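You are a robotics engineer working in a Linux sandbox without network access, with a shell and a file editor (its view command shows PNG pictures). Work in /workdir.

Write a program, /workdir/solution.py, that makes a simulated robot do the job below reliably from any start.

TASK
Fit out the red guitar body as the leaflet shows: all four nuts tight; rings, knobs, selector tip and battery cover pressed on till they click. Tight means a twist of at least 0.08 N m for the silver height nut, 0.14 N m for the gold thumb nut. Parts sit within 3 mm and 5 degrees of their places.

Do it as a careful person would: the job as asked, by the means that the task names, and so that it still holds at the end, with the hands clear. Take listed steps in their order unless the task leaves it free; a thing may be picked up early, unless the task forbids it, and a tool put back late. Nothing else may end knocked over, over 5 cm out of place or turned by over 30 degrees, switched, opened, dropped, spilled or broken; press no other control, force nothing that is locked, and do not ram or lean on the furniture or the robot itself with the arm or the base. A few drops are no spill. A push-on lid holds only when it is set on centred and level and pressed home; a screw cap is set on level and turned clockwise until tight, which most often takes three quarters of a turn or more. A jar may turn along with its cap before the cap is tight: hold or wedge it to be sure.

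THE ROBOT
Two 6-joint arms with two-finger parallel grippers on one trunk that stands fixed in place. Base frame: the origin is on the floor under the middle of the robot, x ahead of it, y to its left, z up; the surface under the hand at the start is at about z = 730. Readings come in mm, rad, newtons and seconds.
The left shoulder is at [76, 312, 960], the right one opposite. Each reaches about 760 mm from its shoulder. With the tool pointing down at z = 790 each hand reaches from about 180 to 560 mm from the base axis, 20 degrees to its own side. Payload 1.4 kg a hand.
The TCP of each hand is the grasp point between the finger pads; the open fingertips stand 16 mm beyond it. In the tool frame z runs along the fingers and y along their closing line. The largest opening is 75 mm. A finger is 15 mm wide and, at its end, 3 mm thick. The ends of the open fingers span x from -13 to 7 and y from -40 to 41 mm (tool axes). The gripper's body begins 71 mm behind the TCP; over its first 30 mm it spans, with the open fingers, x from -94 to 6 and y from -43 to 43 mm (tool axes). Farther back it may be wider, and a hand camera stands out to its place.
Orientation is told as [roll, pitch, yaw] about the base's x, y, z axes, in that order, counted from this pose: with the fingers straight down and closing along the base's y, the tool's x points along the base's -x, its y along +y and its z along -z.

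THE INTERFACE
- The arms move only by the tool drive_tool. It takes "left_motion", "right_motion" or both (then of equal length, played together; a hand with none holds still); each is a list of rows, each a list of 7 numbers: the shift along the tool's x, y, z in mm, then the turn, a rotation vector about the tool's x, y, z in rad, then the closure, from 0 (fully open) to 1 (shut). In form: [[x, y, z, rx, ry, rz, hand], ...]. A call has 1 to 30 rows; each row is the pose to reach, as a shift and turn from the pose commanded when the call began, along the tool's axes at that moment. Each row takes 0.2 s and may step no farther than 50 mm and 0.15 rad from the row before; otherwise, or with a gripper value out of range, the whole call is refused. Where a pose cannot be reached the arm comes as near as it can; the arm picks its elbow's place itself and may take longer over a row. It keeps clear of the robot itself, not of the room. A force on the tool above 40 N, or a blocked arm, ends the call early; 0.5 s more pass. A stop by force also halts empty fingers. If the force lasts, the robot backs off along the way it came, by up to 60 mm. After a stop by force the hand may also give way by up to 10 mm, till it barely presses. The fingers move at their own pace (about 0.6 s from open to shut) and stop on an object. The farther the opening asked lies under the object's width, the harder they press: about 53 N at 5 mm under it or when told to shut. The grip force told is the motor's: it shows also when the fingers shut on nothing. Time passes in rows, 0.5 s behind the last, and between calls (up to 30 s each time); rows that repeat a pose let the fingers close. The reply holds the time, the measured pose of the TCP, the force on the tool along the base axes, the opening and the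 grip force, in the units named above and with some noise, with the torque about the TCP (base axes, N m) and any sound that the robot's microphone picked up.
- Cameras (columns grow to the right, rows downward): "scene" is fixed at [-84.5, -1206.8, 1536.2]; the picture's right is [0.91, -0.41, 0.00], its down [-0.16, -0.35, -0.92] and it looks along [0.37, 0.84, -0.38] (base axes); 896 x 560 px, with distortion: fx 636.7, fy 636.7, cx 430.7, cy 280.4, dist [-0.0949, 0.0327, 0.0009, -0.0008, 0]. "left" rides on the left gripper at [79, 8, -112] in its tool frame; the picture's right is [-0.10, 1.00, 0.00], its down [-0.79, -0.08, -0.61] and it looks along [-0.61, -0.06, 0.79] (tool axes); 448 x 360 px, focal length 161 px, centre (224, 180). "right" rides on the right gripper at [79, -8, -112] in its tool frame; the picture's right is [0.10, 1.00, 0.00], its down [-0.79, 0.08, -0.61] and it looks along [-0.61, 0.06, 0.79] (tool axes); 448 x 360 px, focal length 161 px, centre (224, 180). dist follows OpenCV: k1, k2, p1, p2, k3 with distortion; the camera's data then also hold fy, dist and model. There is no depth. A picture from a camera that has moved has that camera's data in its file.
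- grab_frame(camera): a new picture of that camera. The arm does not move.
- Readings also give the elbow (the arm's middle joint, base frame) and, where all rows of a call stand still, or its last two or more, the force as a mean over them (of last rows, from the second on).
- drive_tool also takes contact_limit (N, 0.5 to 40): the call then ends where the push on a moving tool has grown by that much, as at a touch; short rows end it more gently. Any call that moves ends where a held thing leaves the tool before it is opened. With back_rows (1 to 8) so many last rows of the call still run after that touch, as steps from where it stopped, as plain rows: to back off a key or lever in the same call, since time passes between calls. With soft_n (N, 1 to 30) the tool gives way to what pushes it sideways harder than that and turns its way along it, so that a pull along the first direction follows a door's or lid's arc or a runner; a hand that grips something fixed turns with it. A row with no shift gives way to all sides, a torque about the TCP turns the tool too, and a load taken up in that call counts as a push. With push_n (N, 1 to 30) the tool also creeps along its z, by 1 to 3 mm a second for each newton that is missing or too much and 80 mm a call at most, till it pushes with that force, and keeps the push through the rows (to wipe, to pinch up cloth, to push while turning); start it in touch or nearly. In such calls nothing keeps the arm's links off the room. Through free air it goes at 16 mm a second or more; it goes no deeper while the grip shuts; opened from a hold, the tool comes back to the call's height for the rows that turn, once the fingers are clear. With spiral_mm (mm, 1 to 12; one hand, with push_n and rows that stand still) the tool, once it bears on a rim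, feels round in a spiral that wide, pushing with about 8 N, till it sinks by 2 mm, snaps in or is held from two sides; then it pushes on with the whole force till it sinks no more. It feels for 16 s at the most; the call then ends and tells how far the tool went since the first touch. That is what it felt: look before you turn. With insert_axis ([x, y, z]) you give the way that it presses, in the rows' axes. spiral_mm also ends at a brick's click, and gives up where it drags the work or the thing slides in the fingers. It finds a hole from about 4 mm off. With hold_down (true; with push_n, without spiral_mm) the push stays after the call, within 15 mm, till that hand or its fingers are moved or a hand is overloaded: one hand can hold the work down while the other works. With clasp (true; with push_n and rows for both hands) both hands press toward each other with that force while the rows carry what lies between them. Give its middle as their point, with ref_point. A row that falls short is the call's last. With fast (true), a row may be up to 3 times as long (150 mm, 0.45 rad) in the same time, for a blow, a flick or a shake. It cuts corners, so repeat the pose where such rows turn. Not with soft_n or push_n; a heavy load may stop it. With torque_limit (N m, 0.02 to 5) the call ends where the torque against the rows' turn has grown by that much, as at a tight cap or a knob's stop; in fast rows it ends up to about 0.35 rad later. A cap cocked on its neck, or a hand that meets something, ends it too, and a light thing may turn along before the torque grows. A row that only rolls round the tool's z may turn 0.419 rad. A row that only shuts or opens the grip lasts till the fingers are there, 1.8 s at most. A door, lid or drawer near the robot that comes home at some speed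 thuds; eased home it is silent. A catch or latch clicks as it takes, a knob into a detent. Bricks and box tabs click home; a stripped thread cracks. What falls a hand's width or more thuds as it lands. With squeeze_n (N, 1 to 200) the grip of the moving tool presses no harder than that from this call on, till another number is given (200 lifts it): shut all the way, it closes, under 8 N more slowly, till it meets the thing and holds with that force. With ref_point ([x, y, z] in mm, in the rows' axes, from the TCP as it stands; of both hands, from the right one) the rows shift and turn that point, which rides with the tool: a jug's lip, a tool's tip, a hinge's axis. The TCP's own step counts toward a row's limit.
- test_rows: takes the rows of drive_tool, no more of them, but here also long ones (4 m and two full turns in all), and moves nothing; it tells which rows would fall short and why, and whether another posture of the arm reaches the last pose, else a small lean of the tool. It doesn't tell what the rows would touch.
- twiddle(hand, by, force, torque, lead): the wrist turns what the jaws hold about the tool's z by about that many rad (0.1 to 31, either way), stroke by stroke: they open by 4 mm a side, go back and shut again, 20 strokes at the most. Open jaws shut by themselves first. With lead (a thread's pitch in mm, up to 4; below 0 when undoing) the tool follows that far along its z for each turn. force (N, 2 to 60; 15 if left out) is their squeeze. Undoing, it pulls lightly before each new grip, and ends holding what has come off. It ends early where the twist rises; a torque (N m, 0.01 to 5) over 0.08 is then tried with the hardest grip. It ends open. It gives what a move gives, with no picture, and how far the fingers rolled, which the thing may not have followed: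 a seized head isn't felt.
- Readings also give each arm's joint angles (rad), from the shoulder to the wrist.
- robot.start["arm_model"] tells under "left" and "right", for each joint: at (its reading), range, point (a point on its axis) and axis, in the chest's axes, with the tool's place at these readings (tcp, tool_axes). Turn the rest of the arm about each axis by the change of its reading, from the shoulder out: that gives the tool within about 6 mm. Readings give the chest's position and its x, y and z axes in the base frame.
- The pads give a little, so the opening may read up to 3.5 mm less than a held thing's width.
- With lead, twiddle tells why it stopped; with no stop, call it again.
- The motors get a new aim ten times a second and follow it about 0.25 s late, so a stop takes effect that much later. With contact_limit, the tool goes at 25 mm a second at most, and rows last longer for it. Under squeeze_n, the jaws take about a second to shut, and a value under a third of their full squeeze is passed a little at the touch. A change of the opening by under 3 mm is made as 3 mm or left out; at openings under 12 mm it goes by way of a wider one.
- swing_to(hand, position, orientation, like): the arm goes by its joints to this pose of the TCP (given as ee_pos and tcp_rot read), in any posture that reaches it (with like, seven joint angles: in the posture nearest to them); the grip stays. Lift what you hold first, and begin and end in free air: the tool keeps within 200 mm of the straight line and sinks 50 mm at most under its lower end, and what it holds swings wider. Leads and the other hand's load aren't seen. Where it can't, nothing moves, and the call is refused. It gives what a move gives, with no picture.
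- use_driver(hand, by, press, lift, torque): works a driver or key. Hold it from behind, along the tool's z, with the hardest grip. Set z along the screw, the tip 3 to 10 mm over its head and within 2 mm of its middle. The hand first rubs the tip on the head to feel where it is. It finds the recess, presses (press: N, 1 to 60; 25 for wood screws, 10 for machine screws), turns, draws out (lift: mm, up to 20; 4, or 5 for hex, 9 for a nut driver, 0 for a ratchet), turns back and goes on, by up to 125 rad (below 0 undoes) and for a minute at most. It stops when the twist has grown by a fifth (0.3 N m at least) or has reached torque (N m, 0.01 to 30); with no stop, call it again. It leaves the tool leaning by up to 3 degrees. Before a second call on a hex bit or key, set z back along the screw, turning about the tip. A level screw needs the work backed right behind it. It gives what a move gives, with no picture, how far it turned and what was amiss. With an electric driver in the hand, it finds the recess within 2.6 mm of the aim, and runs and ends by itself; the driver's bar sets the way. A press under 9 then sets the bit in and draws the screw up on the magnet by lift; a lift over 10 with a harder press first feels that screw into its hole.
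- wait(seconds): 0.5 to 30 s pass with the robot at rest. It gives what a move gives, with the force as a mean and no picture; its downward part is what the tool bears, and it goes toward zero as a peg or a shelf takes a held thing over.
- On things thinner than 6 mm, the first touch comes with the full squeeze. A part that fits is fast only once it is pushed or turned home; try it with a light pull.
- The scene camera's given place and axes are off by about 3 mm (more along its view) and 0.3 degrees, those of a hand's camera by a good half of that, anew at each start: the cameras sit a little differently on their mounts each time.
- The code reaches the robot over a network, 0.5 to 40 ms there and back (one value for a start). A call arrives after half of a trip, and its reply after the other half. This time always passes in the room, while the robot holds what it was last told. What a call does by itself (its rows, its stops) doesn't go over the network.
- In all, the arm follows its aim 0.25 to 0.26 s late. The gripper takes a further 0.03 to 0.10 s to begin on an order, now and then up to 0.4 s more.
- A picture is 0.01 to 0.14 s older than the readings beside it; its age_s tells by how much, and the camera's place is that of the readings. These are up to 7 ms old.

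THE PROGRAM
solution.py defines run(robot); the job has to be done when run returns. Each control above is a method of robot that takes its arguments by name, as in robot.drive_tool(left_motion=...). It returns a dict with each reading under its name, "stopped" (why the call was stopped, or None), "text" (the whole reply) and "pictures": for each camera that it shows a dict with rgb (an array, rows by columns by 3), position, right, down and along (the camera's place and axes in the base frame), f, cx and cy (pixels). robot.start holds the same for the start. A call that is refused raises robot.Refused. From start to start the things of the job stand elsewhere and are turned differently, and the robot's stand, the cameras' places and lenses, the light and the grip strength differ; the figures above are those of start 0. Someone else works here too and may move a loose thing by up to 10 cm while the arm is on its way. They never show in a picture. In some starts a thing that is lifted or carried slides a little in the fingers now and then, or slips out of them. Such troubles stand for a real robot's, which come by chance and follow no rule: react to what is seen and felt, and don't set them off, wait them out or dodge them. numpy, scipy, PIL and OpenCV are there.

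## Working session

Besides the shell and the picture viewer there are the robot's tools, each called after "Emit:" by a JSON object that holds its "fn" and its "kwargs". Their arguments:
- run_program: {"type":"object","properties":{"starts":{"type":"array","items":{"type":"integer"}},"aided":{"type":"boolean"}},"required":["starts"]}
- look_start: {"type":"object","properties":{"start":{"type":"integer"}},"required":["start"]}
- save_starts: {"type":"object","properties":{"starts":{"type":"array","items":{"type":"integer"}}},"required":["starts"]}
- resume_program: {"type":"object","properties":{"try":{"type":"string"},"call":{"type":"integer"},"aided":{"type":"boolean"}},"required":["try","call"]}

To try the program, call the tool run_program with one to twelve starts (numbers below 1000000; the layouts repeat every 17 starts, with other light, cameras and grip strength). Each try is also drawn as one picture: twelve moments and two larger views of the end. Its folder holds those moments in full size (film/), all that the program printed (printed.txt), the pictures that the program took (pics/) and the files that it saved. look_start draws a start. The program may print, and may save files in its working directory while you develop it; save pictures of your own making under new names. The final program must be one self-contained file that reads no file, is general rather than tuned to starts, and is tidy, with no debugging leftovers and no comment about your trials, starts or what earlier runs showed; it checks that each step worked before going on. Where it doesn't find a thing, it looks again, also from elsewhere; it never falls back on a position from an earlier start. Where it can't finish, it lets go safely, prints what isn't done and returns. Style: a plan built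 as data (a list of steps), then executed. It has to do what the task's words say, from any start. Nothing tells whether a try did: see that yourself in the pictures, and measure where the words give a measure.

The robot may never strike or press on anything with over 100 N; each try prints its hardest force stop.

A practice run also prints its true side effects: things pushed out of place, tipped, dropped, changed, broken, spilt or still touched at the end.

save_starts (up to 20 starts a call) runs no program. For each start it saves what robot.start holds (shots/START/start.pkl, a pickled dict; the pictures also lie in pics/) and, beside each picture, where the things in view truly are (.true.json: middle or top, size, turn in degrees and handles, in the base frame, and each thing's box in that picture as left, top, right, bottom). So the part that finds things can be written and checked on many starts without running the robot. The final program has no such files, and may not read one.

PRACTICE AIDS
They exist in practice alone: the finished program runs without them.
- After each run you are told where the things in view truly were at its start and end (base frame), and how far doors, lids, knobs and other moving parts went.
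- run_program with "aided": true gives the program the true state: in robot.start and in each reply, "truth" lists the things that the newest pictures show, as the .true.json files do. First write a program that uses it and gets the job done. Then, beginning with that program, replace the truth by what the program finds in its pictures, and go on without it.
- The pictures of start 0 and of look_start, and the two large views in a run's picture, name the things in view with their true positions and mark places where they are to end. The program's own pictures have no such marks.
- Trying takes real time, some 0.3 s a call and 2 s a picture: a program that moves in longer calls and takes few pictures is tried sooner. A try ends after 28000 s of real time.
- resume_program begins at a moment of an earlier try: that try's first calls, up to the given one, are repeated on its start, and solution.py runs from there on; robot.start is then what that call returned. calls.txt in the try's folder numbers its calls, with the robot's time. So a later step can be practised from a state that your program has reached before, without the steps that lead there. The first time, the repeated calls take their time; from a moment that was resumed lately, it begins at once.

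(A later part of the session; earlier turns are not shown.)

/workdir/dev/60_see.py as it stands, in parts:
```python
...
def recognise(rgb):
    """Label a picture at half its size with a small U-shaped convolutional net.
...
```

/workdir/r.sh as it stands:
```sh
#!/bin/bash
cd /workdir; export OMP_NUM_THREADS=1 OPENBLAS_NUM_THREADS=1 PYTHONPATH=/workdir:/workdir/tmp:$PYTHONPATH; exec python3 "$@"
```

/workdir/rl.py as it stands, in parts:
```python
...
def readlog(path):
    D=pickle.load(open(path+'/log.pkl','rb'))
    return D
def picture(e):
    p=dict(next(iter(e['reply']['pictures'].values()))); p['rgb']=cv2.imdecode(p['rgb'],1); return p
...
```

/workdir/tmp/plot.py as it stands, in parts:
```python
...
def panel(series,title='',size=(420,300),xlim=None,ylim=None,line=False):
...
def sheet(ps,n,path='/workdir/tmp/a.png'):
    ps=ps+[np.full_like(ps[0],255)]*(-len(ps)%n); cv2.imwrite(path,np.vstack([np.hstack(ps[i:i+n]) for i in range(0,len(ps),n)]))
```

```bash
cd /workdir && cat tmp/sec.sh; grep -v -E "^    (load|turned|press|miss|base|heard)|^  (dab|sink|inspect)" runs/023_start75/say.txt | cut -c1-130 | awk 'NR<=150' 
```

```text
#!/bin/bash
# sec.sh RUN from to [width]
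awk "/^$2/{f=1} /^$3/{if(f&&n)exit} f{n++;print}" /workdir/runs/$1/say.txt | sed 's/stopped in //; s/(\(left\|right\) hand): the //; s/ by the amount//; s/; the commanded pose is now the measured one//; s/  */ /g; s/\[ /[/g' | cut -c1-${4:-150}
body [560.5  -4.7] known 17 ['tailpiece off 27', 'ring off 36']
height nut t 132 call 89 real 78 cpu 16
  seen [0.91] [0.7] [-310.5 -146.1  -32. ] T0 err [0.2 0.  0. ] trueT 0
    plan 7.7 take 1.6 onward 4.5 stops 0
  seen [0.86, 0.69] [0.68, 0.6] [-311.2 -146.4  -32. ] T0 err [-0.5 -0.3  0. ] trueT 0
  left tilt 30 final True opening 38 miss [ 0.5  0.7 -0.1]
  width 18.0 of 20.0
  fitting at tilt 31 lift 0.0
  TROUBLE the height nut stuck on its way in | 
  put at [ -78. -156.  -36.] tilt 54 slant 4 lift 2.2 miss [0.3 1.2 1.5]
  seen [0.79] [0.56] [ -78.  -151.7  -32. ] T0 err [-0.3  0.4  0. ] trueT 0
    plan 8.2 take 1.8 onward 4.9 stops 63
  seen [0.64, 0.77] [0.56, 0.65] [ -76.3 -152.2  -32. ] T0 err [ 1.4 -0.1  0. ] trueT 0
  left tilt 30 final True opening 35 miss [ 0.3 -0.6 -0.4]
  width 18.8 of 20.0
  fitting at tilt 31 lift 0.0
  poke at [-79.9  42.4  15.5] left tilt 39
  strokes left tilt 45 turn 105
  TROUBLE the height nut was not between the fingers | 
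  strokes left tilt 45 turn 90
  TROUBLE the height nut did not come tight | stopped in row 11 (left hand): the torque grew by the amount asked; the commanded po
  strokes left tilt 45 turn 75
  TROUBLE the height nut did not come tight | stopped in row 11 (left hand): the held thing left the tool; the commanded pose is n
  strokes left tilt 45 turn 60
  TROUBLE the height nut did not come tight | 
  FAILED at step 2 of the leaflet, the height nut did not come tight
height nut t 3206 call 1530 real 1642 cpu 73
  seen [0.96] [0.61] [-208.5  110.   -32. ] T0 err [ 0.2 -0.9  0. ] trueT 0
    plan 9.9 take 3.1 onward 1.5 stops 63
  seen [0.95, 0.78] [0.61, 0.7] [-208.3  110.   -32. ] T0 err [ 0.4 -0.9  0. ] trueT 0
  left tilt 37 final True opening 38 miss [-0.2 -0.3  0.7]
  width 17.6 of 20.0
  fitting at tilt 38 lift 0.0
  strokes left tilt 23 turn 135
tailpiece t 3719 call 1726 real 1941 cpu 105
  seen [1.06] [0.82] [-251.7 -195.8  -41.5] T0 err [-0.1 -0.7  0.5] trueT 0
    plan inf take inf onward 2.9 stops 0
  seen [0.97] [0.74] [-250.8 -195.4  -41.5] T0 err [ 0.9 -0.3  0.5] trueT 0
    plan inf take inf onward 2.9 stops 0
  slide by [ -0. -11.   0.] left tilt 0
  seen [0.84] [0.81] [-253.5 -207.7  -41.5] T0 err [ 0.1 -0.6  0.5] trueT 0
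    plan 4.4 take 1.1 onward 2.9 stops 0
  seen [0.83, 0.85] [0.82, 0.73] [-253.7 -207.5  -41.5] T0 err [-0.  -0.4  0.5] trueT 0
  left tilt 23 final True opening 33 miss [ 0.7  0.3 -0.1]
  width 17.2 of 18.0
  fitting at tilt 24 lift 0.0
bridge t 3873 call 1801 real 2027 cpu 117
  seen [0.82] [0.61] [-157.9 -156.   -31. ] T0 err [-0.3 -0.9  0. ] trueT 0
    plan 5.1 take 1.4 onward 3.0 stops 0
  seen [0.79, 0.77] [0.6, 0.69] [-157.2 -155.8  -31. ] T0 err [ 0.5 -0.7  0. ] trueT 0
  left tilt 23 final True opening 32 miss [ 0.3  0.4 -0.6]
  width 13.2 of 14.0
  fitting at tilt 24 lift 0.0
thumb nut t 3971 call 1849 real 2084 cpu 123
  seen [1.17] [0.69] [-227.    20.9  -30. ] T0 err [-0.4 -1.   0. ] trueT 0
    plan 6.1 take 1.3 onward 4.2 stops 0
  seen [1.16, 0.77] [0.7, 0.61] [-227.    20.7  -30. ] T0 err [-0.3 -1.2  0. ] trueT 0
  left tilt 30 final True opening 39 miss [-0.2 -0.3  0.4]
  width 19.6 of 21.0
  fitting at tilt 32 lift 0.0
  strokes left tilt 45 turn 105
  TROUBLE the thumb nut did not come tight | left hand out of reach, approached as far as the arm can: row 1 (row 1: the arm can't
  strokes left tilt 30 turn 75
  TROUBLE the thumb nut did not come tight | stopped in row 11 (left hand): the held thing left the tool; the commanded pose is no
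  strokes left tilt 45 turn 75
  TROUBLE the thumb nut did not come tight | 
  strokes left tilt 60 turn 105
thumb nut t 6619 call 3072 real 3507 cpu 163
  seen [0.36] [0.77] [-344.4 -200.8  -37.6] T90 err [-0.7 -0.7  0.4] trueT 90
    plan 11.0 take 1.0 onward 1.1 stops 63
  seen [0.13, 0.68] [0.38, 0.6] [-344.  -199.2  -42. ] T0 err [-0.3  0.9 -4. ] trueT 90
  seen [0.35] [0.77] [-343.6 -204.9  -37.6] T90 err [ 0.1 -4.8  0.4] trueT 90
    plan 11.0 take 0.9 onward 1.1 stops 63
  seen [0.32, 0.88] [0.8, 0.77] [-343.7 -205.4  -37.6] T90 err [-0.1 -5.3  0.4] trueT 90
  left tilt 30 final False opening 39 miss [-0.1  0.5  0.6]
  width 18.4 of 21.0
  put at [-186. -144.  -36.] tilt 40 slant -20 lift 0.0 miss [-1.8  0.3  1.7]
  seen [1.06] [0.7] [-188.3 -143.9  -30. ] T0 err [ 0.3 -0.8  0. ] trueT 0
    plan 2.3 take 1.2 onward 1.1 stops 0
  seen [1.04, 1.05] [0.69, 0.69] [-188.4 -144.3  -30. ] T0 err [ 0.2 -1.2  0. ] trueT 0
  left tilt 0 final True opening 39 miss [-0.2 -0.3 -0.4]
  width 19.2 of 21.0
  fitting at tilt 0 lift 0.0
  strokes left tilt 15 turn 180
silver pickup t 7156 call 3287 real 3847 cpu 218
  seen [-0.0] [0.79] [-448.9 -108.6  -29.3] T90 err [ 3.8 -4.5 -0.3] trueT 90
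  seen [-0.14] [0.61] [-451.  -107.1  -29.3] T90 err [ 1.6 -3.  -0.3] trueT 90
  seen [0.04] [0.65] [-452.1 -102.4  -29.3] T90 err [ 0.6  1.7 -0.3] trueT 90
  seen [0.01] [0.76] [-449.1 -107.1  -29.3] T90 err [ 3.6 -3.  -0.3] trueT 90
  seen [-0.06] [0.66] [-450.7 -107.   -29.3] T90 err [ 1.9 -2.9 -0.3] trueT 90
  seen [0.06] [0.68] [-452.  -102.2  -29.3] T90 err [ 0.7  1.9 -0.3] trueT 90
  seen [0.0] [0.8] [-449.1 -108.2  -29.3] T90 err [ 3.5 -4.1 -0.3] trueT 90
  seen [-0.09] [0.63] [-450.6 -107.3  -29.3] T90 err [ 2.  -3.2 -0.3] trueT 90
  seen [0.03] [0.61] [-452.4 -101.8  -29.3] T90 err [ 0.2  2.3 -0.3] trueT 90
  TROUBLE no way was found to take the silver pickup | 
  seen [-0.01] [0.77] [-449.1 -107.1  -29.3] T90 err [ 3.5 -3.  -0.3] trueT 90
  seen [-0.01] [0.61] [-448.8 -108.2  -29.3] T90 err [ 3.9 -4.1 -0.3] trueT 90
  seen [-0.05] [0.58] [-452.4 -104.5  -29.3] T90 err [ 0.3 -0.4 -0.3] trueT 90
  searching for the silver pickup
  seen [0.08] [0.68] [-450.5 -106.1  -29.3] T90 err [ 2.1 -2.  -0.3] trueT 90
  seen [0.04] [0.63] [-452.  -103.2  -29.3] T90 err [ 0.6  0.9 -0.3] trueT 90
  seen [0.15] [0.7] [-449.2 -123.6  -29.3] T90 err [  3.5 -19.5  -0.3] trueT 90
  TROUBLE no way was found to take the silver pickup | 
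  seen [-0.04] [0.62] [-448.7 -110.4  -29.3] T90 err [ 3.9 -6.3 -0.3] trueT 90
  seen [0.04] [0.66] [-449.3 -107.4  -29.3] T90 err [ 3.4 -3.3 -0.3] trueT 90
  seen [0.01] [0.63] [-451.7 -104.   -29.3] T90 err [ 1.   0.1 -0.3] trueT 90
  searching for the silver pickup
  seen [-0.01] [0.63] [-449.  -110.2  -29.3] T90 err [ 3.6 -6.1 -0.3] trueT 90
  seen [-0.09] [0.69] [-451.4 -108.   -29.3] T90 err [ 1.2 -3.9 -0.3] trueT 90
  TROUBLE no way was found to take the silver pickup | 
  seen [-0.05] [0.75] [-448.7 -107.9  -29.3] T90 err [ 3.9 -3.8 -0.3] trueT 90
  seen [0.09] [0.61] [-449.  -112.5  -29.3] T90 err [ 3.6 -8.4 -0.3] trueT 90
  seen [0.02] [0.62] [-449.6 -107.   -29.3] T90 err [ 3.1 -2.9 -0.3] trueT 90
  searching for the silver pickup
  seen [0.05] [0.71] [-451.9 -103.4  -29.3] T90 err [ 0.7  0.7 -0.3] trueT 90
  seen [-0.01] [0.77] [-448.9 -107.1  -29.3] T90 err [ 3.8 -3.  -0.3] trueT 90
  seen [-0.03] [0.63] [-448.9 -109.4  -29.3] T90 err [ 3.7 -5.3 -0.3] trueT 90
  seen [0.02] [0.59] [-452.5 -103.1  -29.3] T90 err [ 0.2  1.  -0.3] trueT 90
  TROUBLE no way was found to take the silver pickup | 
  seen [0.02] [0.8] [-448.9 -108.   -29.3] T90 err [ 3.8 -3.9 -0.3] trueT 90
  seen [0.02] [0.67] [-448.7 -111.   -29.3] T90 err [ 3.9 -6.9 -0.3] trueT 90
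  seen [0.07] [0.65] [-449.3 -107.8  -29.3] T90 err [ 3.4 -3.7 -0.3] trueT 90
  seen [-0.03] [0.76] [-449.  -108.   -29.3] T90 err [ 3.7 -3.9 -0.3] trueT 90
  seen [0.04] [0.63] [-449.4 -112.8  -29.3] T90 err [ 3.2 -8.7 -0.3] trueT 90
  seen [0.05] [0.67] [-449.2 -107.8  -29.3] T90 err [ 3.5 -3.7 -0.3] trueT 90
  searching for the silver pickup
  seen [-0.0] [0.67] [-448.8 -111.3  -29.3] T90 err [ 3.8 -7.2 -0.3] trueT 90
  seen [0.03] [0.64] [-449.2 -108.2  -29.3] T90 err [ 3.5 -4.1 -0.3] trueT 90
  TROUBLE no way was found to take the silver pickup | 
  FAILED at step 4 of the leaflet, no way was found to take the silver pickup
black pickup t 7701 call 3624 real 4091 cpu 298
  seen [1.41] [0.77] [-414.5  -10.2  -27.5] T1 err [-0.9 -4.1 -4.5] trueT 0
    plan 10.8 take 0.9 onward 3.8 stops 112
  seen [1.35, 1.23] [0.74, 0.8] [-414.2  -11.   -25.2] T0 err [-0.6 -4.9 -2.2] trueT 0
  left tilt 37 final True opening 56 miss [ 1.4 -0.4 -0.1]
  width 37.6 of 38.0
  TROUBLE the black pickup can't be brought to its place in this hold | 
  put at [-342. -114.  -36.] tilt 36 slant 0 lift 0.0 miss [ 0.4 -3.3 -2.4]
  seen [1.56] [0.88] [-341.1 -122.4  -23. ] T0 err [ 0.6 -4.3  0. ] trueT 0
    plan 10.7 take 0.9 onward 3.8 stops 112
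  seen [1.46, 0.67] [0.88, 0.62] [-341.5 -122.2  -23. ] T0 err [ 0.2 -4.1  0. ] trueT 0
  left tilt 38 final True opening 56 miss [ 0.1 -1.   0.6]
  width 37.2 of 38.0
  fitting at tilt 39 lift 3.2
ring t 7820 call 3681 real 4148 cpu 314
ring t 7820 call 3681 real 4148 cpu 314
  seen [1.39] [0.7] [-418.4   65.3  -35. ] T0 err [-0.8 -4.6 -3. ] trueT 0
    plan 18.9 take 2.6 onward 6.2 stops 24
  seen [1.2, 1.0] [0.67, 0.63] [-417.6   64.1  -32.7] T2 err [ 0.1 -5.8 -0.7] trueT 0
    plan 18.9 take 2.6 onward 6.2 stops 24
```

```bash
cd /workdir && grep -v -E "^    (load|turned|press|miss|base|heard)|^  (dab|sink|inspect)" runs/023_start75/say.txt | sed 's/  */ /g; s/\[ /[/g' | cut -c1-110 | awk 'NR>150' | uniq | awk '/seen/{n++; if(n>4) next} !/seen|plan|searching/{n=0} /plan/{if(n>4) next} {print}' | head -120
```

```text
 left tilt 37 final False opening 28 miss [-0. -0.1 0.9]
 width 8.8 of 10.0
 put at [174. -84. -36.] tilt 38 slant -0 lift 0.0 miss [1.9 -0.3 3.8]
 seen [-0.65] [0.2] [-313. 144.9 87. ] T0 err [-18.3 10. 118. ] trueT 1
 seen [-0.25] [0.21] [-271.6 147.6 -32. ] T0 err [23. 12.7 -1. ] trueT 1
 seen [1.2] [0.6] [-296.9 128.8 -32. ] T0 err [-2.3 -6.1 -1. ] trueT 1
 plan 18.7 take 3.4 onward 6.2 stops 24
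 seen [-0.61, 0.0] [0.1, 0.18] [-290.3 173.1 84.4] T18 err [4.3 38.2 115.4] trueT 1
 TROUBLE no way was found to take the ring | 
 seen [0.81] [0.58] [-297.7 123.9 -24.9] T5 err [-3.1 -11. 6.1] trueT 1
 plan 18.5 take 3.3 onward 6.2 stops 24
 seen [1.43, 0.85] [0.74, 0.71] [-297.6 130.1 -33.2] T1 err [-3. -4.8 -2.2] trueT 1
 plan 18.5 take 3.6 onward 6.2 stops 24
 seen [1.02, 0.88, 0.76] [0.73, 0.72, 0.68] [-296.7 129.4 -32. ] T0 err [-2. -5.5 -1. ] trueT 1
 left tilt 45 final False opening 70 miss [0.9 -1.4 -3.5]
 width 50.8 of 52.0
 put at [180. -78. -36.] tilt 45 slant -0 lift 1.3 miss [2.2 3.2 10.7]
 seen [1.49] [0.7] [183.8 -74.6 -24. ] T0 err [1.4 -2.5 0. ] trueT 0
 plan 8.5 take 1.6 onward 6.1 stops 0
 seen [1.21, 1.01] [0.7, 0.73] [183.2 -73.6 -24. ] T0 err [0.8 -1.5 0. ] trueT 0
 right tilt 23 final True opening 70 miss [-1. -0.6 -0.3]
 width 50.8 of 52.0
 fitting at tilt 22 lift 0.4
battery t 8079 call 3809 real 4298 cpu 352
 seen [1.09] [0.86] [234.1 -142.2 -27.5] T0 err [1.8 0.9 0.5] trueT 0
 plan 24.9 take 0.9 onward 15.3 stops 168
 seen [1.06, 1.22] [0.88, 0.9] [233.8 -142.7 -27.5] T0 err [1.4 0.4 0.5] trueT 0
 right tilt 0 final False opening 44 miss [-0.7 0.2 0.4]
 width 24.8 of 26.0
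 put at [18. -150. -36.] tilt 2 slant 0 lift 0.0 miss [-0.3 -0.4 1.7]
 seen [1.19] [0.87] [19.5 -151.4 -27.5] T0 err [-0.8 -4.3 0.5] trueT 0
 plan 20.7 take 0.9 onward 15.3 stops 168
 seen [1.22] [0.73] [21.7 -151.6 -27.5] T0 err [1.4 -4.5 0.5] trueT 0
 plan 18.8 take 1.0 onward 15.3 stops 168
 seen [-0.13, 1.11] [0.22, 0.74] [21.3 -141.4 -27.5] T0 err [1. 5.7 0.5] trueT 0
 seen [1.4] [0.83] [22.4 -147.2 -27.5] T0 err [2.1 -0.1 0.5] trueT 0
 plan 18.8 take 1.0 onward 15.3 stops 168
 TROUBLE no way was found to take the battery | 
 seen [1.42] [0.89] [21.5 -152. -27.5] T0 err [1.1 -4.9 0.5] trueT 0
 plan 18.8 take 1.0 onward 15.3 stops 168
 seen [1.36, -0.15] [0.89, 0.25] [22.2 -151.9 -27.5] T0 err [1.8 -4.8 0.5] trueT 0
 seen [1.26] [0.74] [22. -151.5 -27.5] T0 err [1.7 -4.4 0.5] trueT 0
 plan 18.8 take 1.0 onward 15.4 stops 168
 seen [-0.07, 1.06] [0.33, 0.74] [21.4 -140.9 -27.5] T0 err [1.1 6.2 0.5] trueT 0
 TROUBLE no way was found to take the battery | 
 seen [1.3] [0.87] [21.8 -151.9 -27.5] T0 err [1.5 -4.8 0.5] trueT 0
 plan 18.9 take 1.0 onward 15.5 stops 168
 seen [-0.3, 1.03] [0.19, 0.75] [22.8 -140.9 -27.5] T0 err [2.5 6.2 0.5] trueT 0
 seen [1.26] [0.86] [21.7 -151.5 -27.5] T0 err [1.4 -4.4 0.5] trueT 0
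 plan 18.9 take 1.0 onward 15.5 stops 168
 seen [-0.16, 1.11] [0.32, 0.74] [22. -141.5 -27.5] T0 err [1.7 5.6 0.5] trueT 0
 TROUBLE no way was found to take the battery | 
 seen [1.34] [0.89] [21.9 -151.9 -27.5] T0 err [1.6 -4.8 0.5] trueT 0
 plan 19.0 take 1.0 onward 15.6 stops 168
 seen [-0.25, 1.06] [0.23, 0.74] [22.6 -141.1 -27.5] T0 err [2.3 6. 0.5] trueT 0
 seen [1.27] [0.85] [21.6 -151.6 -27.5] T0 err [1.2 -4.5 0.5] trueT 0
 plan 19.1 take 1.0 onward 15.6 stops 168
 seen [-0.14, 1.09] [0.25, 0.74] [22. -141.2 -27.5] T0 err [1.6 5.9 0.5] trueT 0
 TROUBLE no way was found to take the battery | 
 seen [1.36] [0.88] [21.7 -152. -27.5] T0 err [1.4 -4.9 0.5] trueT 0
 plan 19.9 take 1.0 onward 16.6 stops 168
 seen [-0.53, 0.95] [0.22, 0.69] [23.7 -138.5 -27.5] T0 err [3.4 8.6 0.5] trueT 0
 seen [1.27] [0.83] [20.5 -151.3 -27.5] T0 err [0.1 -4.2 0.5] trueT 0
 plan 19.9 take 1.0 onward 16.6 stops 168
 seen [-0.19, 0.98] [0.1, 0.7] [22.7 -143.1 -27.5] T0 err [2.3 4. 0.5] trueT 0
 left tilt 0 final False opening 44 miss [0.4 0.1 1. ]
 width 24.8 of 26.0
 put at [18. -150. -36.] tilt 0 slant 0 lift 0.0 miss [2.5 2.2 5.4]
 seen [1.32] [0.83] [16.4 -149.6 -27.5] T0 err [-2. -2.5 0.5] trueT 0
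 plan 21.5 take 0.9 onward 16.6 stops 168
 seen [1.2, 0.22] [0.83, 0.38] [16.6 -149. -27.5] T0 err [-1.8 -1.9 0.5] trueT 0
 seen [1.3] [0.88] [16.7 -147.7 -27.5] T0 err [-1.7 -0.6 0.5] trueT 0
 plan 21.5 take 0.9 onward 16.6 stops 168
 seen [1.11, 0.6] [0.69, 0.53] [18.9 -149.7 -25.9] T7 err [0.5 -2.6 2.1] trueT 0
 plan 31.4 take 1.1 onward 16.6 stops 168
 TROUBLE no way was found to take the battery | 
 FAILED at step 6 of the leaflet, no way was found to take the battery
selector t 8975 call 4182 real 4888 cpu 694
 seen [0.95] [0.78] [318.8 18.7 -15. ] T0 err [0.4 -0.2 0. ] trueT 0
 plan 3.2 take 1.2 onward 1.9 stops 0
 seen [0.88, 1.02] [0.78, 0.82] [319.1 18.5 -15. ] T0 err [0.7 -0.4 0. ] trueT 0
 right tilt 0 final True opening 33 miss [-0.7 -0.2 1.6]
 width 14.0 of 15.0
 fitting at tilt 0 lift 0.0
control plate t 9048 call 4217 real 4920 cpu 699
 seen [1.42] [0.71] [432.2 -83.7 -21.8] T13 err [0.9 -0.6 2.2] trueT 13
 plan 12.4 take 1.2 onward 2.8 stops 34
 seen [1.26, 1.24] [0.69, 0.79] [432.7 -84.2 -24.5] T15 err [1.4 -1.1 -0.5] trueT 13
 plan 12.6 take 1.0 onward 2.8 stops 34
 right tilt 44 final False opening 48 miss [1. 0.4 0.5]
 width 29.2 of 30.0
 put at [-228. -108. -36.] tilt 44 slant -15 lift 0.0 miss [1.5 -1.5 -0.6]
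 seen [0.98] [0.6] [-225.3 -113.6 -19.5] T0 err [1.3 -8.5 0.5] trueT 0
 plan 3.7 take 0.9 onward 2.8 stops 0
 seen [0.48, 1.05] [0.25, 0.51] [-224.6 -108.4 -19.5] T0 err [2.1 -3.3 0.5] trueT 0
 plan 3.7 take 0.9 onward 2.8 stops 0
 left tilt 0 final True opening 48 miss [0.1 -0.4 -0.2]
 width 29.2 of 30.0
 fitting at tilt 1 lift 3.3
 poke at [-69.9 -75.5 4.6] left tilt 0
 poke at [-89.7 -73.4 2. ] left tilt 0
battery cover t 9260 call 4318 real 5023 cpu 722
 seen [1.45] [0.89] [321.8 -121.4 -27. ] T0 
 plan 27.5 take 1.4 onward 15.1 stops 40
 seen [1.42, 0.68] [0.89, 0.75] [321.9 -121.6 -27. ] T0 err [1.5 -1.5 0. ] trueT 0
 right tilt 45 final False opening 29 miss [-0.1 1.2 -0.8]
 width 10.8 of 11.2
 put at [-228. -108. -36.] tilt 46 slant 0 lift 0.0 miss [-1.4 1.3 2.4]
 seen [-0.23] [0.24] [451.4 187.9 -37.5] T13 
 seen [-0.29] [0.43] [451. 202.1 -25.6] T33 
 seen [-0.46] [0.06] [459. 231.5 -28. ] T29 
 seen [-0.52] [0.04] [450.5 245.6 -27.3] T27 
 TROUBLE no way was found to take the battery cover | 
 seen [1.43] [0.82] [-228.2 -109.1 -27. ] T0 err [1.5 -8. 0. ] trueT 0
 plan 18.4 take 1.4 onward 15.1 stops 40
 seen [1.44, -0.02] [0.81, 0.39] [-228.7 -109.3 -27.1] T5 err [0.9 -8.2 -0.1] trueT 0
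 seen [0.98] [0.84] [-229.7 -108.1 -27. ] T0 err [-0. -7. 0.] trueT 0
 plan 18.4 take 1.4 onward 15.1 stops 40
 seen [-0.09, -0.17] [0.23, 0.31] [-225.6 -109.4 -27. ] T0 err [4. -8.3 0. ] trueT 0
 TROUBLE no way was found to take the battery cover | 
```

```bash
cd /workdir && cat rl.py vl.py | head -50; cat > tmp/x4.py <<'E'
from lib import *
from plot import *
from rl import readlog
ps=[]
for run in ('023_start75','023_start64','023_start71'):
    d=readlog('runs/'+run); n=0; M=[]; G=[]
    for e in d['log']:
        if e['call']!='note':
            n=e['n']
            if e['call']=='grab_frame': side=e['args']['camera']
            for t in (e['reply'].get('truth') or []):
                if 'guitar body' in t['name']: G.append((n,*t['centre'][:2],t['yaw']))
        elif e.get('tag')=='marks': M.append((n,side=='left',e['play'],e['score'],e['amount'],*e['pose'][:3,3]))
    M=np.array(M,float); G=np.array(G); 
    sel=[(M[:,1]==a)&(M[:,2]==b) for a in(1,0) for b in(0,2)]
    ps+=[panel([(M[s,0],M[s,k]) for s in sel if s.any()],run[4:]+' '+nm,size=(330,240),ylim=yl) for k,nm,yl in((3,'score',(0,1)),(5,'x',(-10,10)),(6,'y',(-10,10)))]
    ps.append(panel([(G[:,0],G[:,k]-G[0,k]) for k in(1,2,3)],'true body shift',size=(330,240)))
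    del d
sheet(ps,4)
E
./r.sh tmp/x4.py
```

```text
"read run logs"
from lib import *
def readlog(path):
    D=pickle.load(open(path+'/log.pkl','rb'))
    return D
def picture(e):
    p=dict(next(iter(e['reply']['pictures'].values()))); p['rgb']=cv2.imdecode(p['rgb'],1); return p
def geos(d):
    G={}
    for side,old in d['geo'].items():
        g=Geometry(d['start'],side); g.__dict__.update(old); G[side]=g
    return G
def pose_at(G,e,side): return G[side].tool(G[side].chain.inverse(read_pose(e['reply'],side)))
"overlay of the fit notes of a run: vl.py RUN first last [radius]"
from rl import *
def show(run,a,b,r=45,tags=('load','fit'),out='tmp/a.png',s=4,cols=4,kind=None):
    d=readlog(run); ims=[]; pic=None; K={k.name:k for k in globals().values() if isinstance(k,Kind)}
    for e in d['log']:
        if e['call']=='grab_frame': pic=e
        if e.get('tag') in tags and a<=pic['n']<=b and kind in (None,e['kind']):
            v=View(picture(pic),e['view']); im=draw(v,K[e['kind']].shape,e['pose'],s=s)
            im=draw(v,[(p,np.eye(4)) for p in (POSTS,*POCKETS.values())],np.eye(4),im,s,(255,255,0))
            c=cut(im,v,e['pose'][:3,3]-[0,0,8*(e['tag']=='load')],r,s,380); cv2.putText(c,'%d %s %.2f'%(pic['n'],e['tag'],e['score']),(4,16),0,.55,(0,255,255),2); ims.append(c)
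            if 'twist' in e: print(pic['n'],e['kind'],e['twist'][:3],np.degrees(e['twist'][3:]),'%.2f'%e['score'],e['pose'][:3,3])
    montage(ims,cols,out)
if __name__=='__main__': show('runs/'+sys.argv[1],int(sys.argv[2]),int(sys.argv[3]),*map(int,sys.argv[4:5]),**({'kind':sys.argv[5]} if len(sys.argv)>5 else {}))Traceback (most recent call last):
  File "/workdir/tmp/x4.py", line 17, in <module>
    ps.append(panel([(G[:,0],G[:,k]-G[0,k]) for k in(1,2,3)],'true body shift',size=(330,240)))
                      ~^^^^^
IndexError: too many indices for array: array is 1-dimensional, but 2 were indexed
```

View /workdir/tmp/a.png

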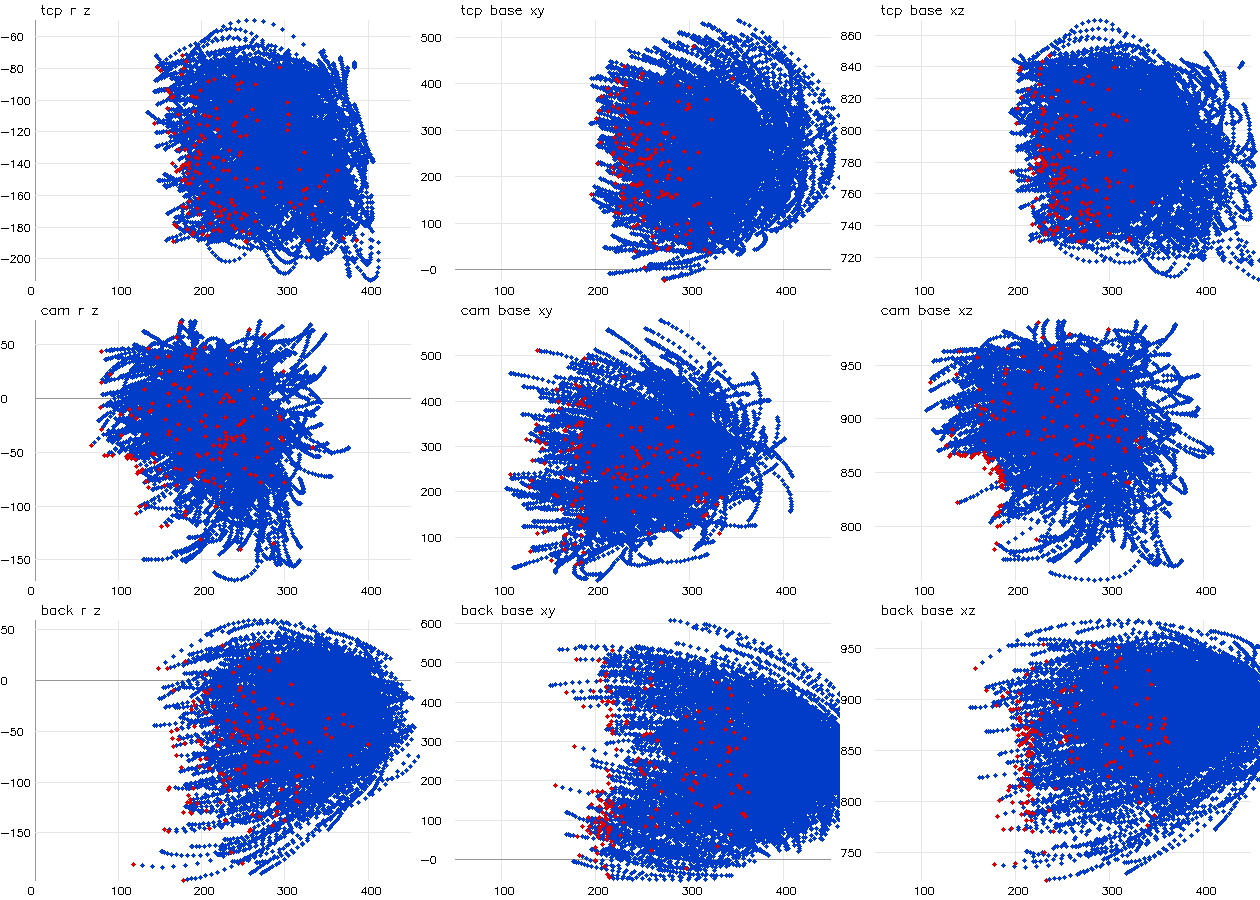

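```bash
cd /workdir && python3 - <<'E'
s=open('tmp/x4.py').read()
s=s.replace("    ps.append(panel([(G[:,0],G[:,k]-G[0,k]) for k in(1,2,3)],'true body shift',size=(330,240)))\n","    ps.append(panel([(M[s,0],M[s,7]) for s in sel if s.any()],'z',size=(330,240),ylim=(-10,10)))\n")
open('tmp/x4.py','w').write(s)
E
./r.sh tmp/x4.py
```

```text
(no output)
```

View /workdir/tmp/a.png

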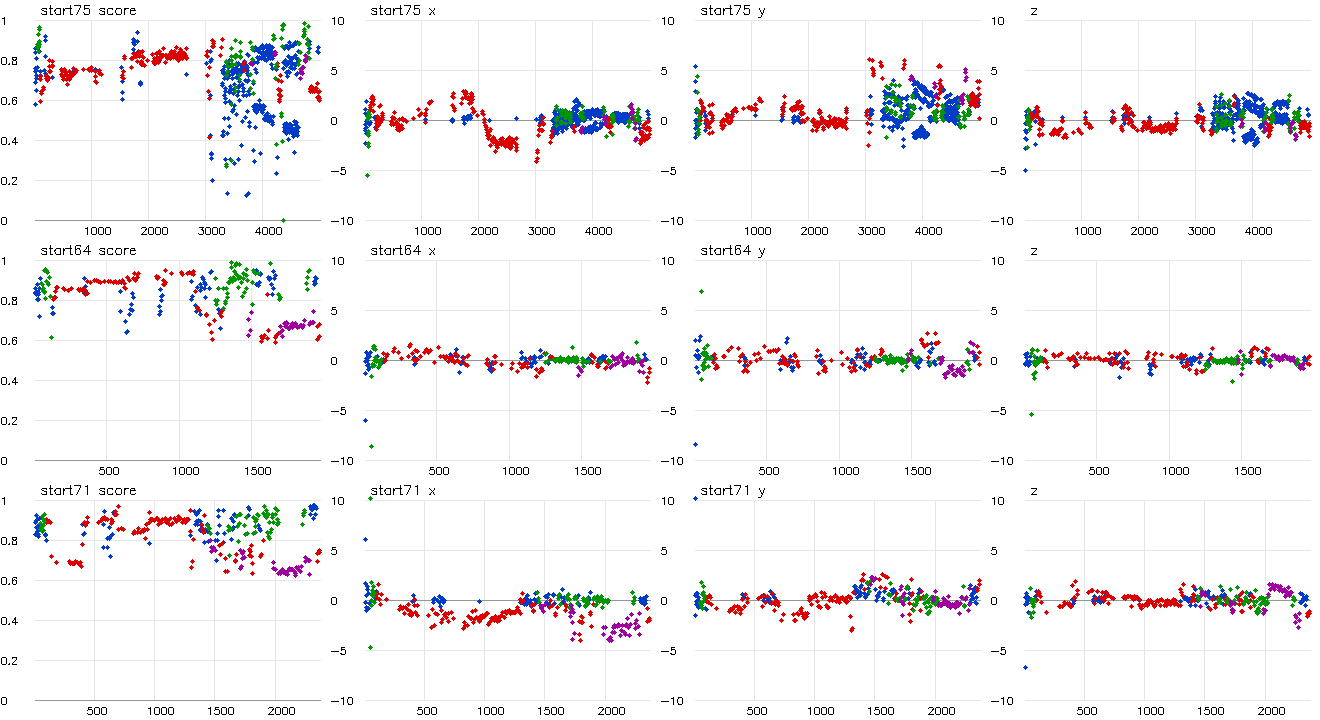

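```bash
cd /workdir && cat > tmp/x5.py <<'E'
from rl import *
import collections
d=readlog('runs/023_start75'); names=collections.Counter(); H=collections.defaultdict(list)
for e in d['log']:
    if e['call']=='grab_frame':
        for t in e['reply'].get('truth') or []:
            names[t['name']]+=1; H[t['name']].append((e['n'],*(t.get('centre') or t.get('top')),t.get('yaw')))
print(names)
for k in H:
    if not any(w in k for w in('nut','knob','ring','pickup','battery','selector','plate','bridge','tailpiece')):
        last=None; out=[]
        for h in H[k]:
            if last is None or np.abs(np.subtract(h[1:4],last[1:4])).max()>1.5 or h[4]!=last[4]: out.append(h); last=h
        print(k,out[:14])
E
./r.sh tmp/x5.py | cut -c1-900; ls runs/023_start75; grep -n "call 30[0-9][0-9]" runs/023_start75/say.txt; tail -5 runs/023_start75/printed.txt | cut -c1-600
```

```text
Counter({'cream pickup ring': 1372, 'silver height nut': 1093, 'gold thumb nut': 974, 'black control knob': 716, 'black guitar pickup': 686, 'silver guitar bridge': 686, 'gold tailpiece': 686, 'silver control plate': 686, 'pickup selector': 686, 'blue preamp battery': 686, 'red travel guitar body': 477, 'travel guitar work board': 452, 'purple jack plug': 449, 'black battery cover': 318, 'orange selector tip': 274, 'silver guitar pickup': 260, 'travel guitar leaflet': 218, 'purple patch lead': 95, 'black power plug': 46, 'black power lead': 15})
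red travel guitar body [(6, 567.0, -8.0, 773.0, -90.0), (960, 568.0, -9.0, 773.0, -91.0), (1707, 568.0, -11.0, 773.0, -91.0), (1984, 568.0, -10.0, 773.0, -90.0), (2099, 568.0, -9.0, 773.0, -91.0), (2190, 568.0, -7.0, 773.0, -91.0), (2366, 567.0, -6.0, 773.0, -90.0), (3017, 567.0, -5.0, 773.0, -91.0), (3051, 569.0, -7.0, 773.0, -92.0), (3060, 572.0, -8.0, 773.0, -93.0)]
travel guitar work board [(6, 546.0, -10.0, 746.0, -90.0), (3051, 548.0, -9.0, 746.0, -90.0), (3060, 550.0, -10.0, 746.0, -90.0), (3069, 551.0, -10.0, 746.0, -91.0)]
travel guitar leaflet [(9, 832.0, -13.0, 863.0, -90.0)]
black power plug [(21, 740.0, -280.0, 736.0, 0.0), (68, 782.0, -280.0, 736.0, 0.0), (83, 740.0, -280.0, 736.0, 0.0), (83, 782.0, -280.0, 736.0, 0.0), (86, 740.0, -280.0, 736.0, 0.0), (86, 782.0, -280.0, 736.0, 0.0), (89, 740.0, -280.0, 736.0, 0.0), (89, 782.0, -280.0, 736.0, 0.0), (3371, 740.0, -280.0, 736.0, 0.0), (3371, 782.0, -280.0, 736.0, 0.0), (3457, 740.0, -280.0, 736.0, 0.0), (3457, 782.0, -280.0, 736.0, 0.0), (3528, 740.0, -280.0, 736.0, 0.0), (3528, 782.0, -280.0, 736.0, 0.0)]
purple patch lead [(39, 761.0, 380.0, 733.0, None)]
purple jack plug [(39, 740.0, 272.0, 736.0, 180.0), (39, 782.0, 272.0, 736.0, 180.0), (42, 740.0, 272.0, 736.0, 180.0), (42, 782.0, 272.0, 736.0, 180.0), (56, 740.0, 272.0, 736.0, 180.0), (189, 740.0, 272.0, 736.0, -180.0), (189, 782.0, 272.0, 736.0, 180.0), (192, 740.0, 272.0, 736.0, -180.0), (199, 782.0, 272.0, 736.0, 180.0), (202, 740.0, 272.0, 736.0, -180.0), (468, 782.0, 272.0, 736.0, 180.0), (477, 740.0, 272.0, 736.0, -180.0), (477, 782.0, 272.0, 736.0, 180.0), (486, 740.0, 272.0, 736.0, -180.0)]
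black power lead [(80, 761.0, -392.0, 733.0, None)]
calls.txt
film
film.png
log.pkl
pics
printed.txt
say.txt
solution.py
495:thumb nut t 6619 call 3072 real 3507 cpu 163
FAILED height nut
FAILED silver pickup
FAILED battery
FAILED battery cover
The guitar is fitted out.
```

```bash
cd /workdir && cat > tmp/x6.py <<'E'
from rl import *
d=readlog('runs/023_start75'); L=d['log']; ims=[]
def nextpics(text,k,skip=0):
    i=[j for j,e in enumerate(L) if e.get('tag')=='say' and text in e['text']][skip]
    return [e for e in L[i:] if e['call']=='grab_frame'][:k]
for e in nextpics('silver pickup t',2)+nextpics('put at [174.',1):
    p=picture(e); lab=recognise(p['rgb']); cols=np.array([[0,200,255],[255,255,255],[200,200,200],[0,255,255],[255,0,0],[255,0,255],[0,255,0],[255,128,0],[128,0,255],[0,128,128],[80,80,255],[0,100,255],[0,0,255]],float)
    im=p['rgb'][::-1,::-1,::-1]; l=cv2.resize((lab[...,:13]@cols).astype(np.uint8),(448,360))[::-1,::-1]; ims.append(np.vstack([im,l]))
cv2.imwrite('tmp/a.png',np.hstack(ims))
E
./r.sh tmp/x6.py
```

```text
(no output)
```

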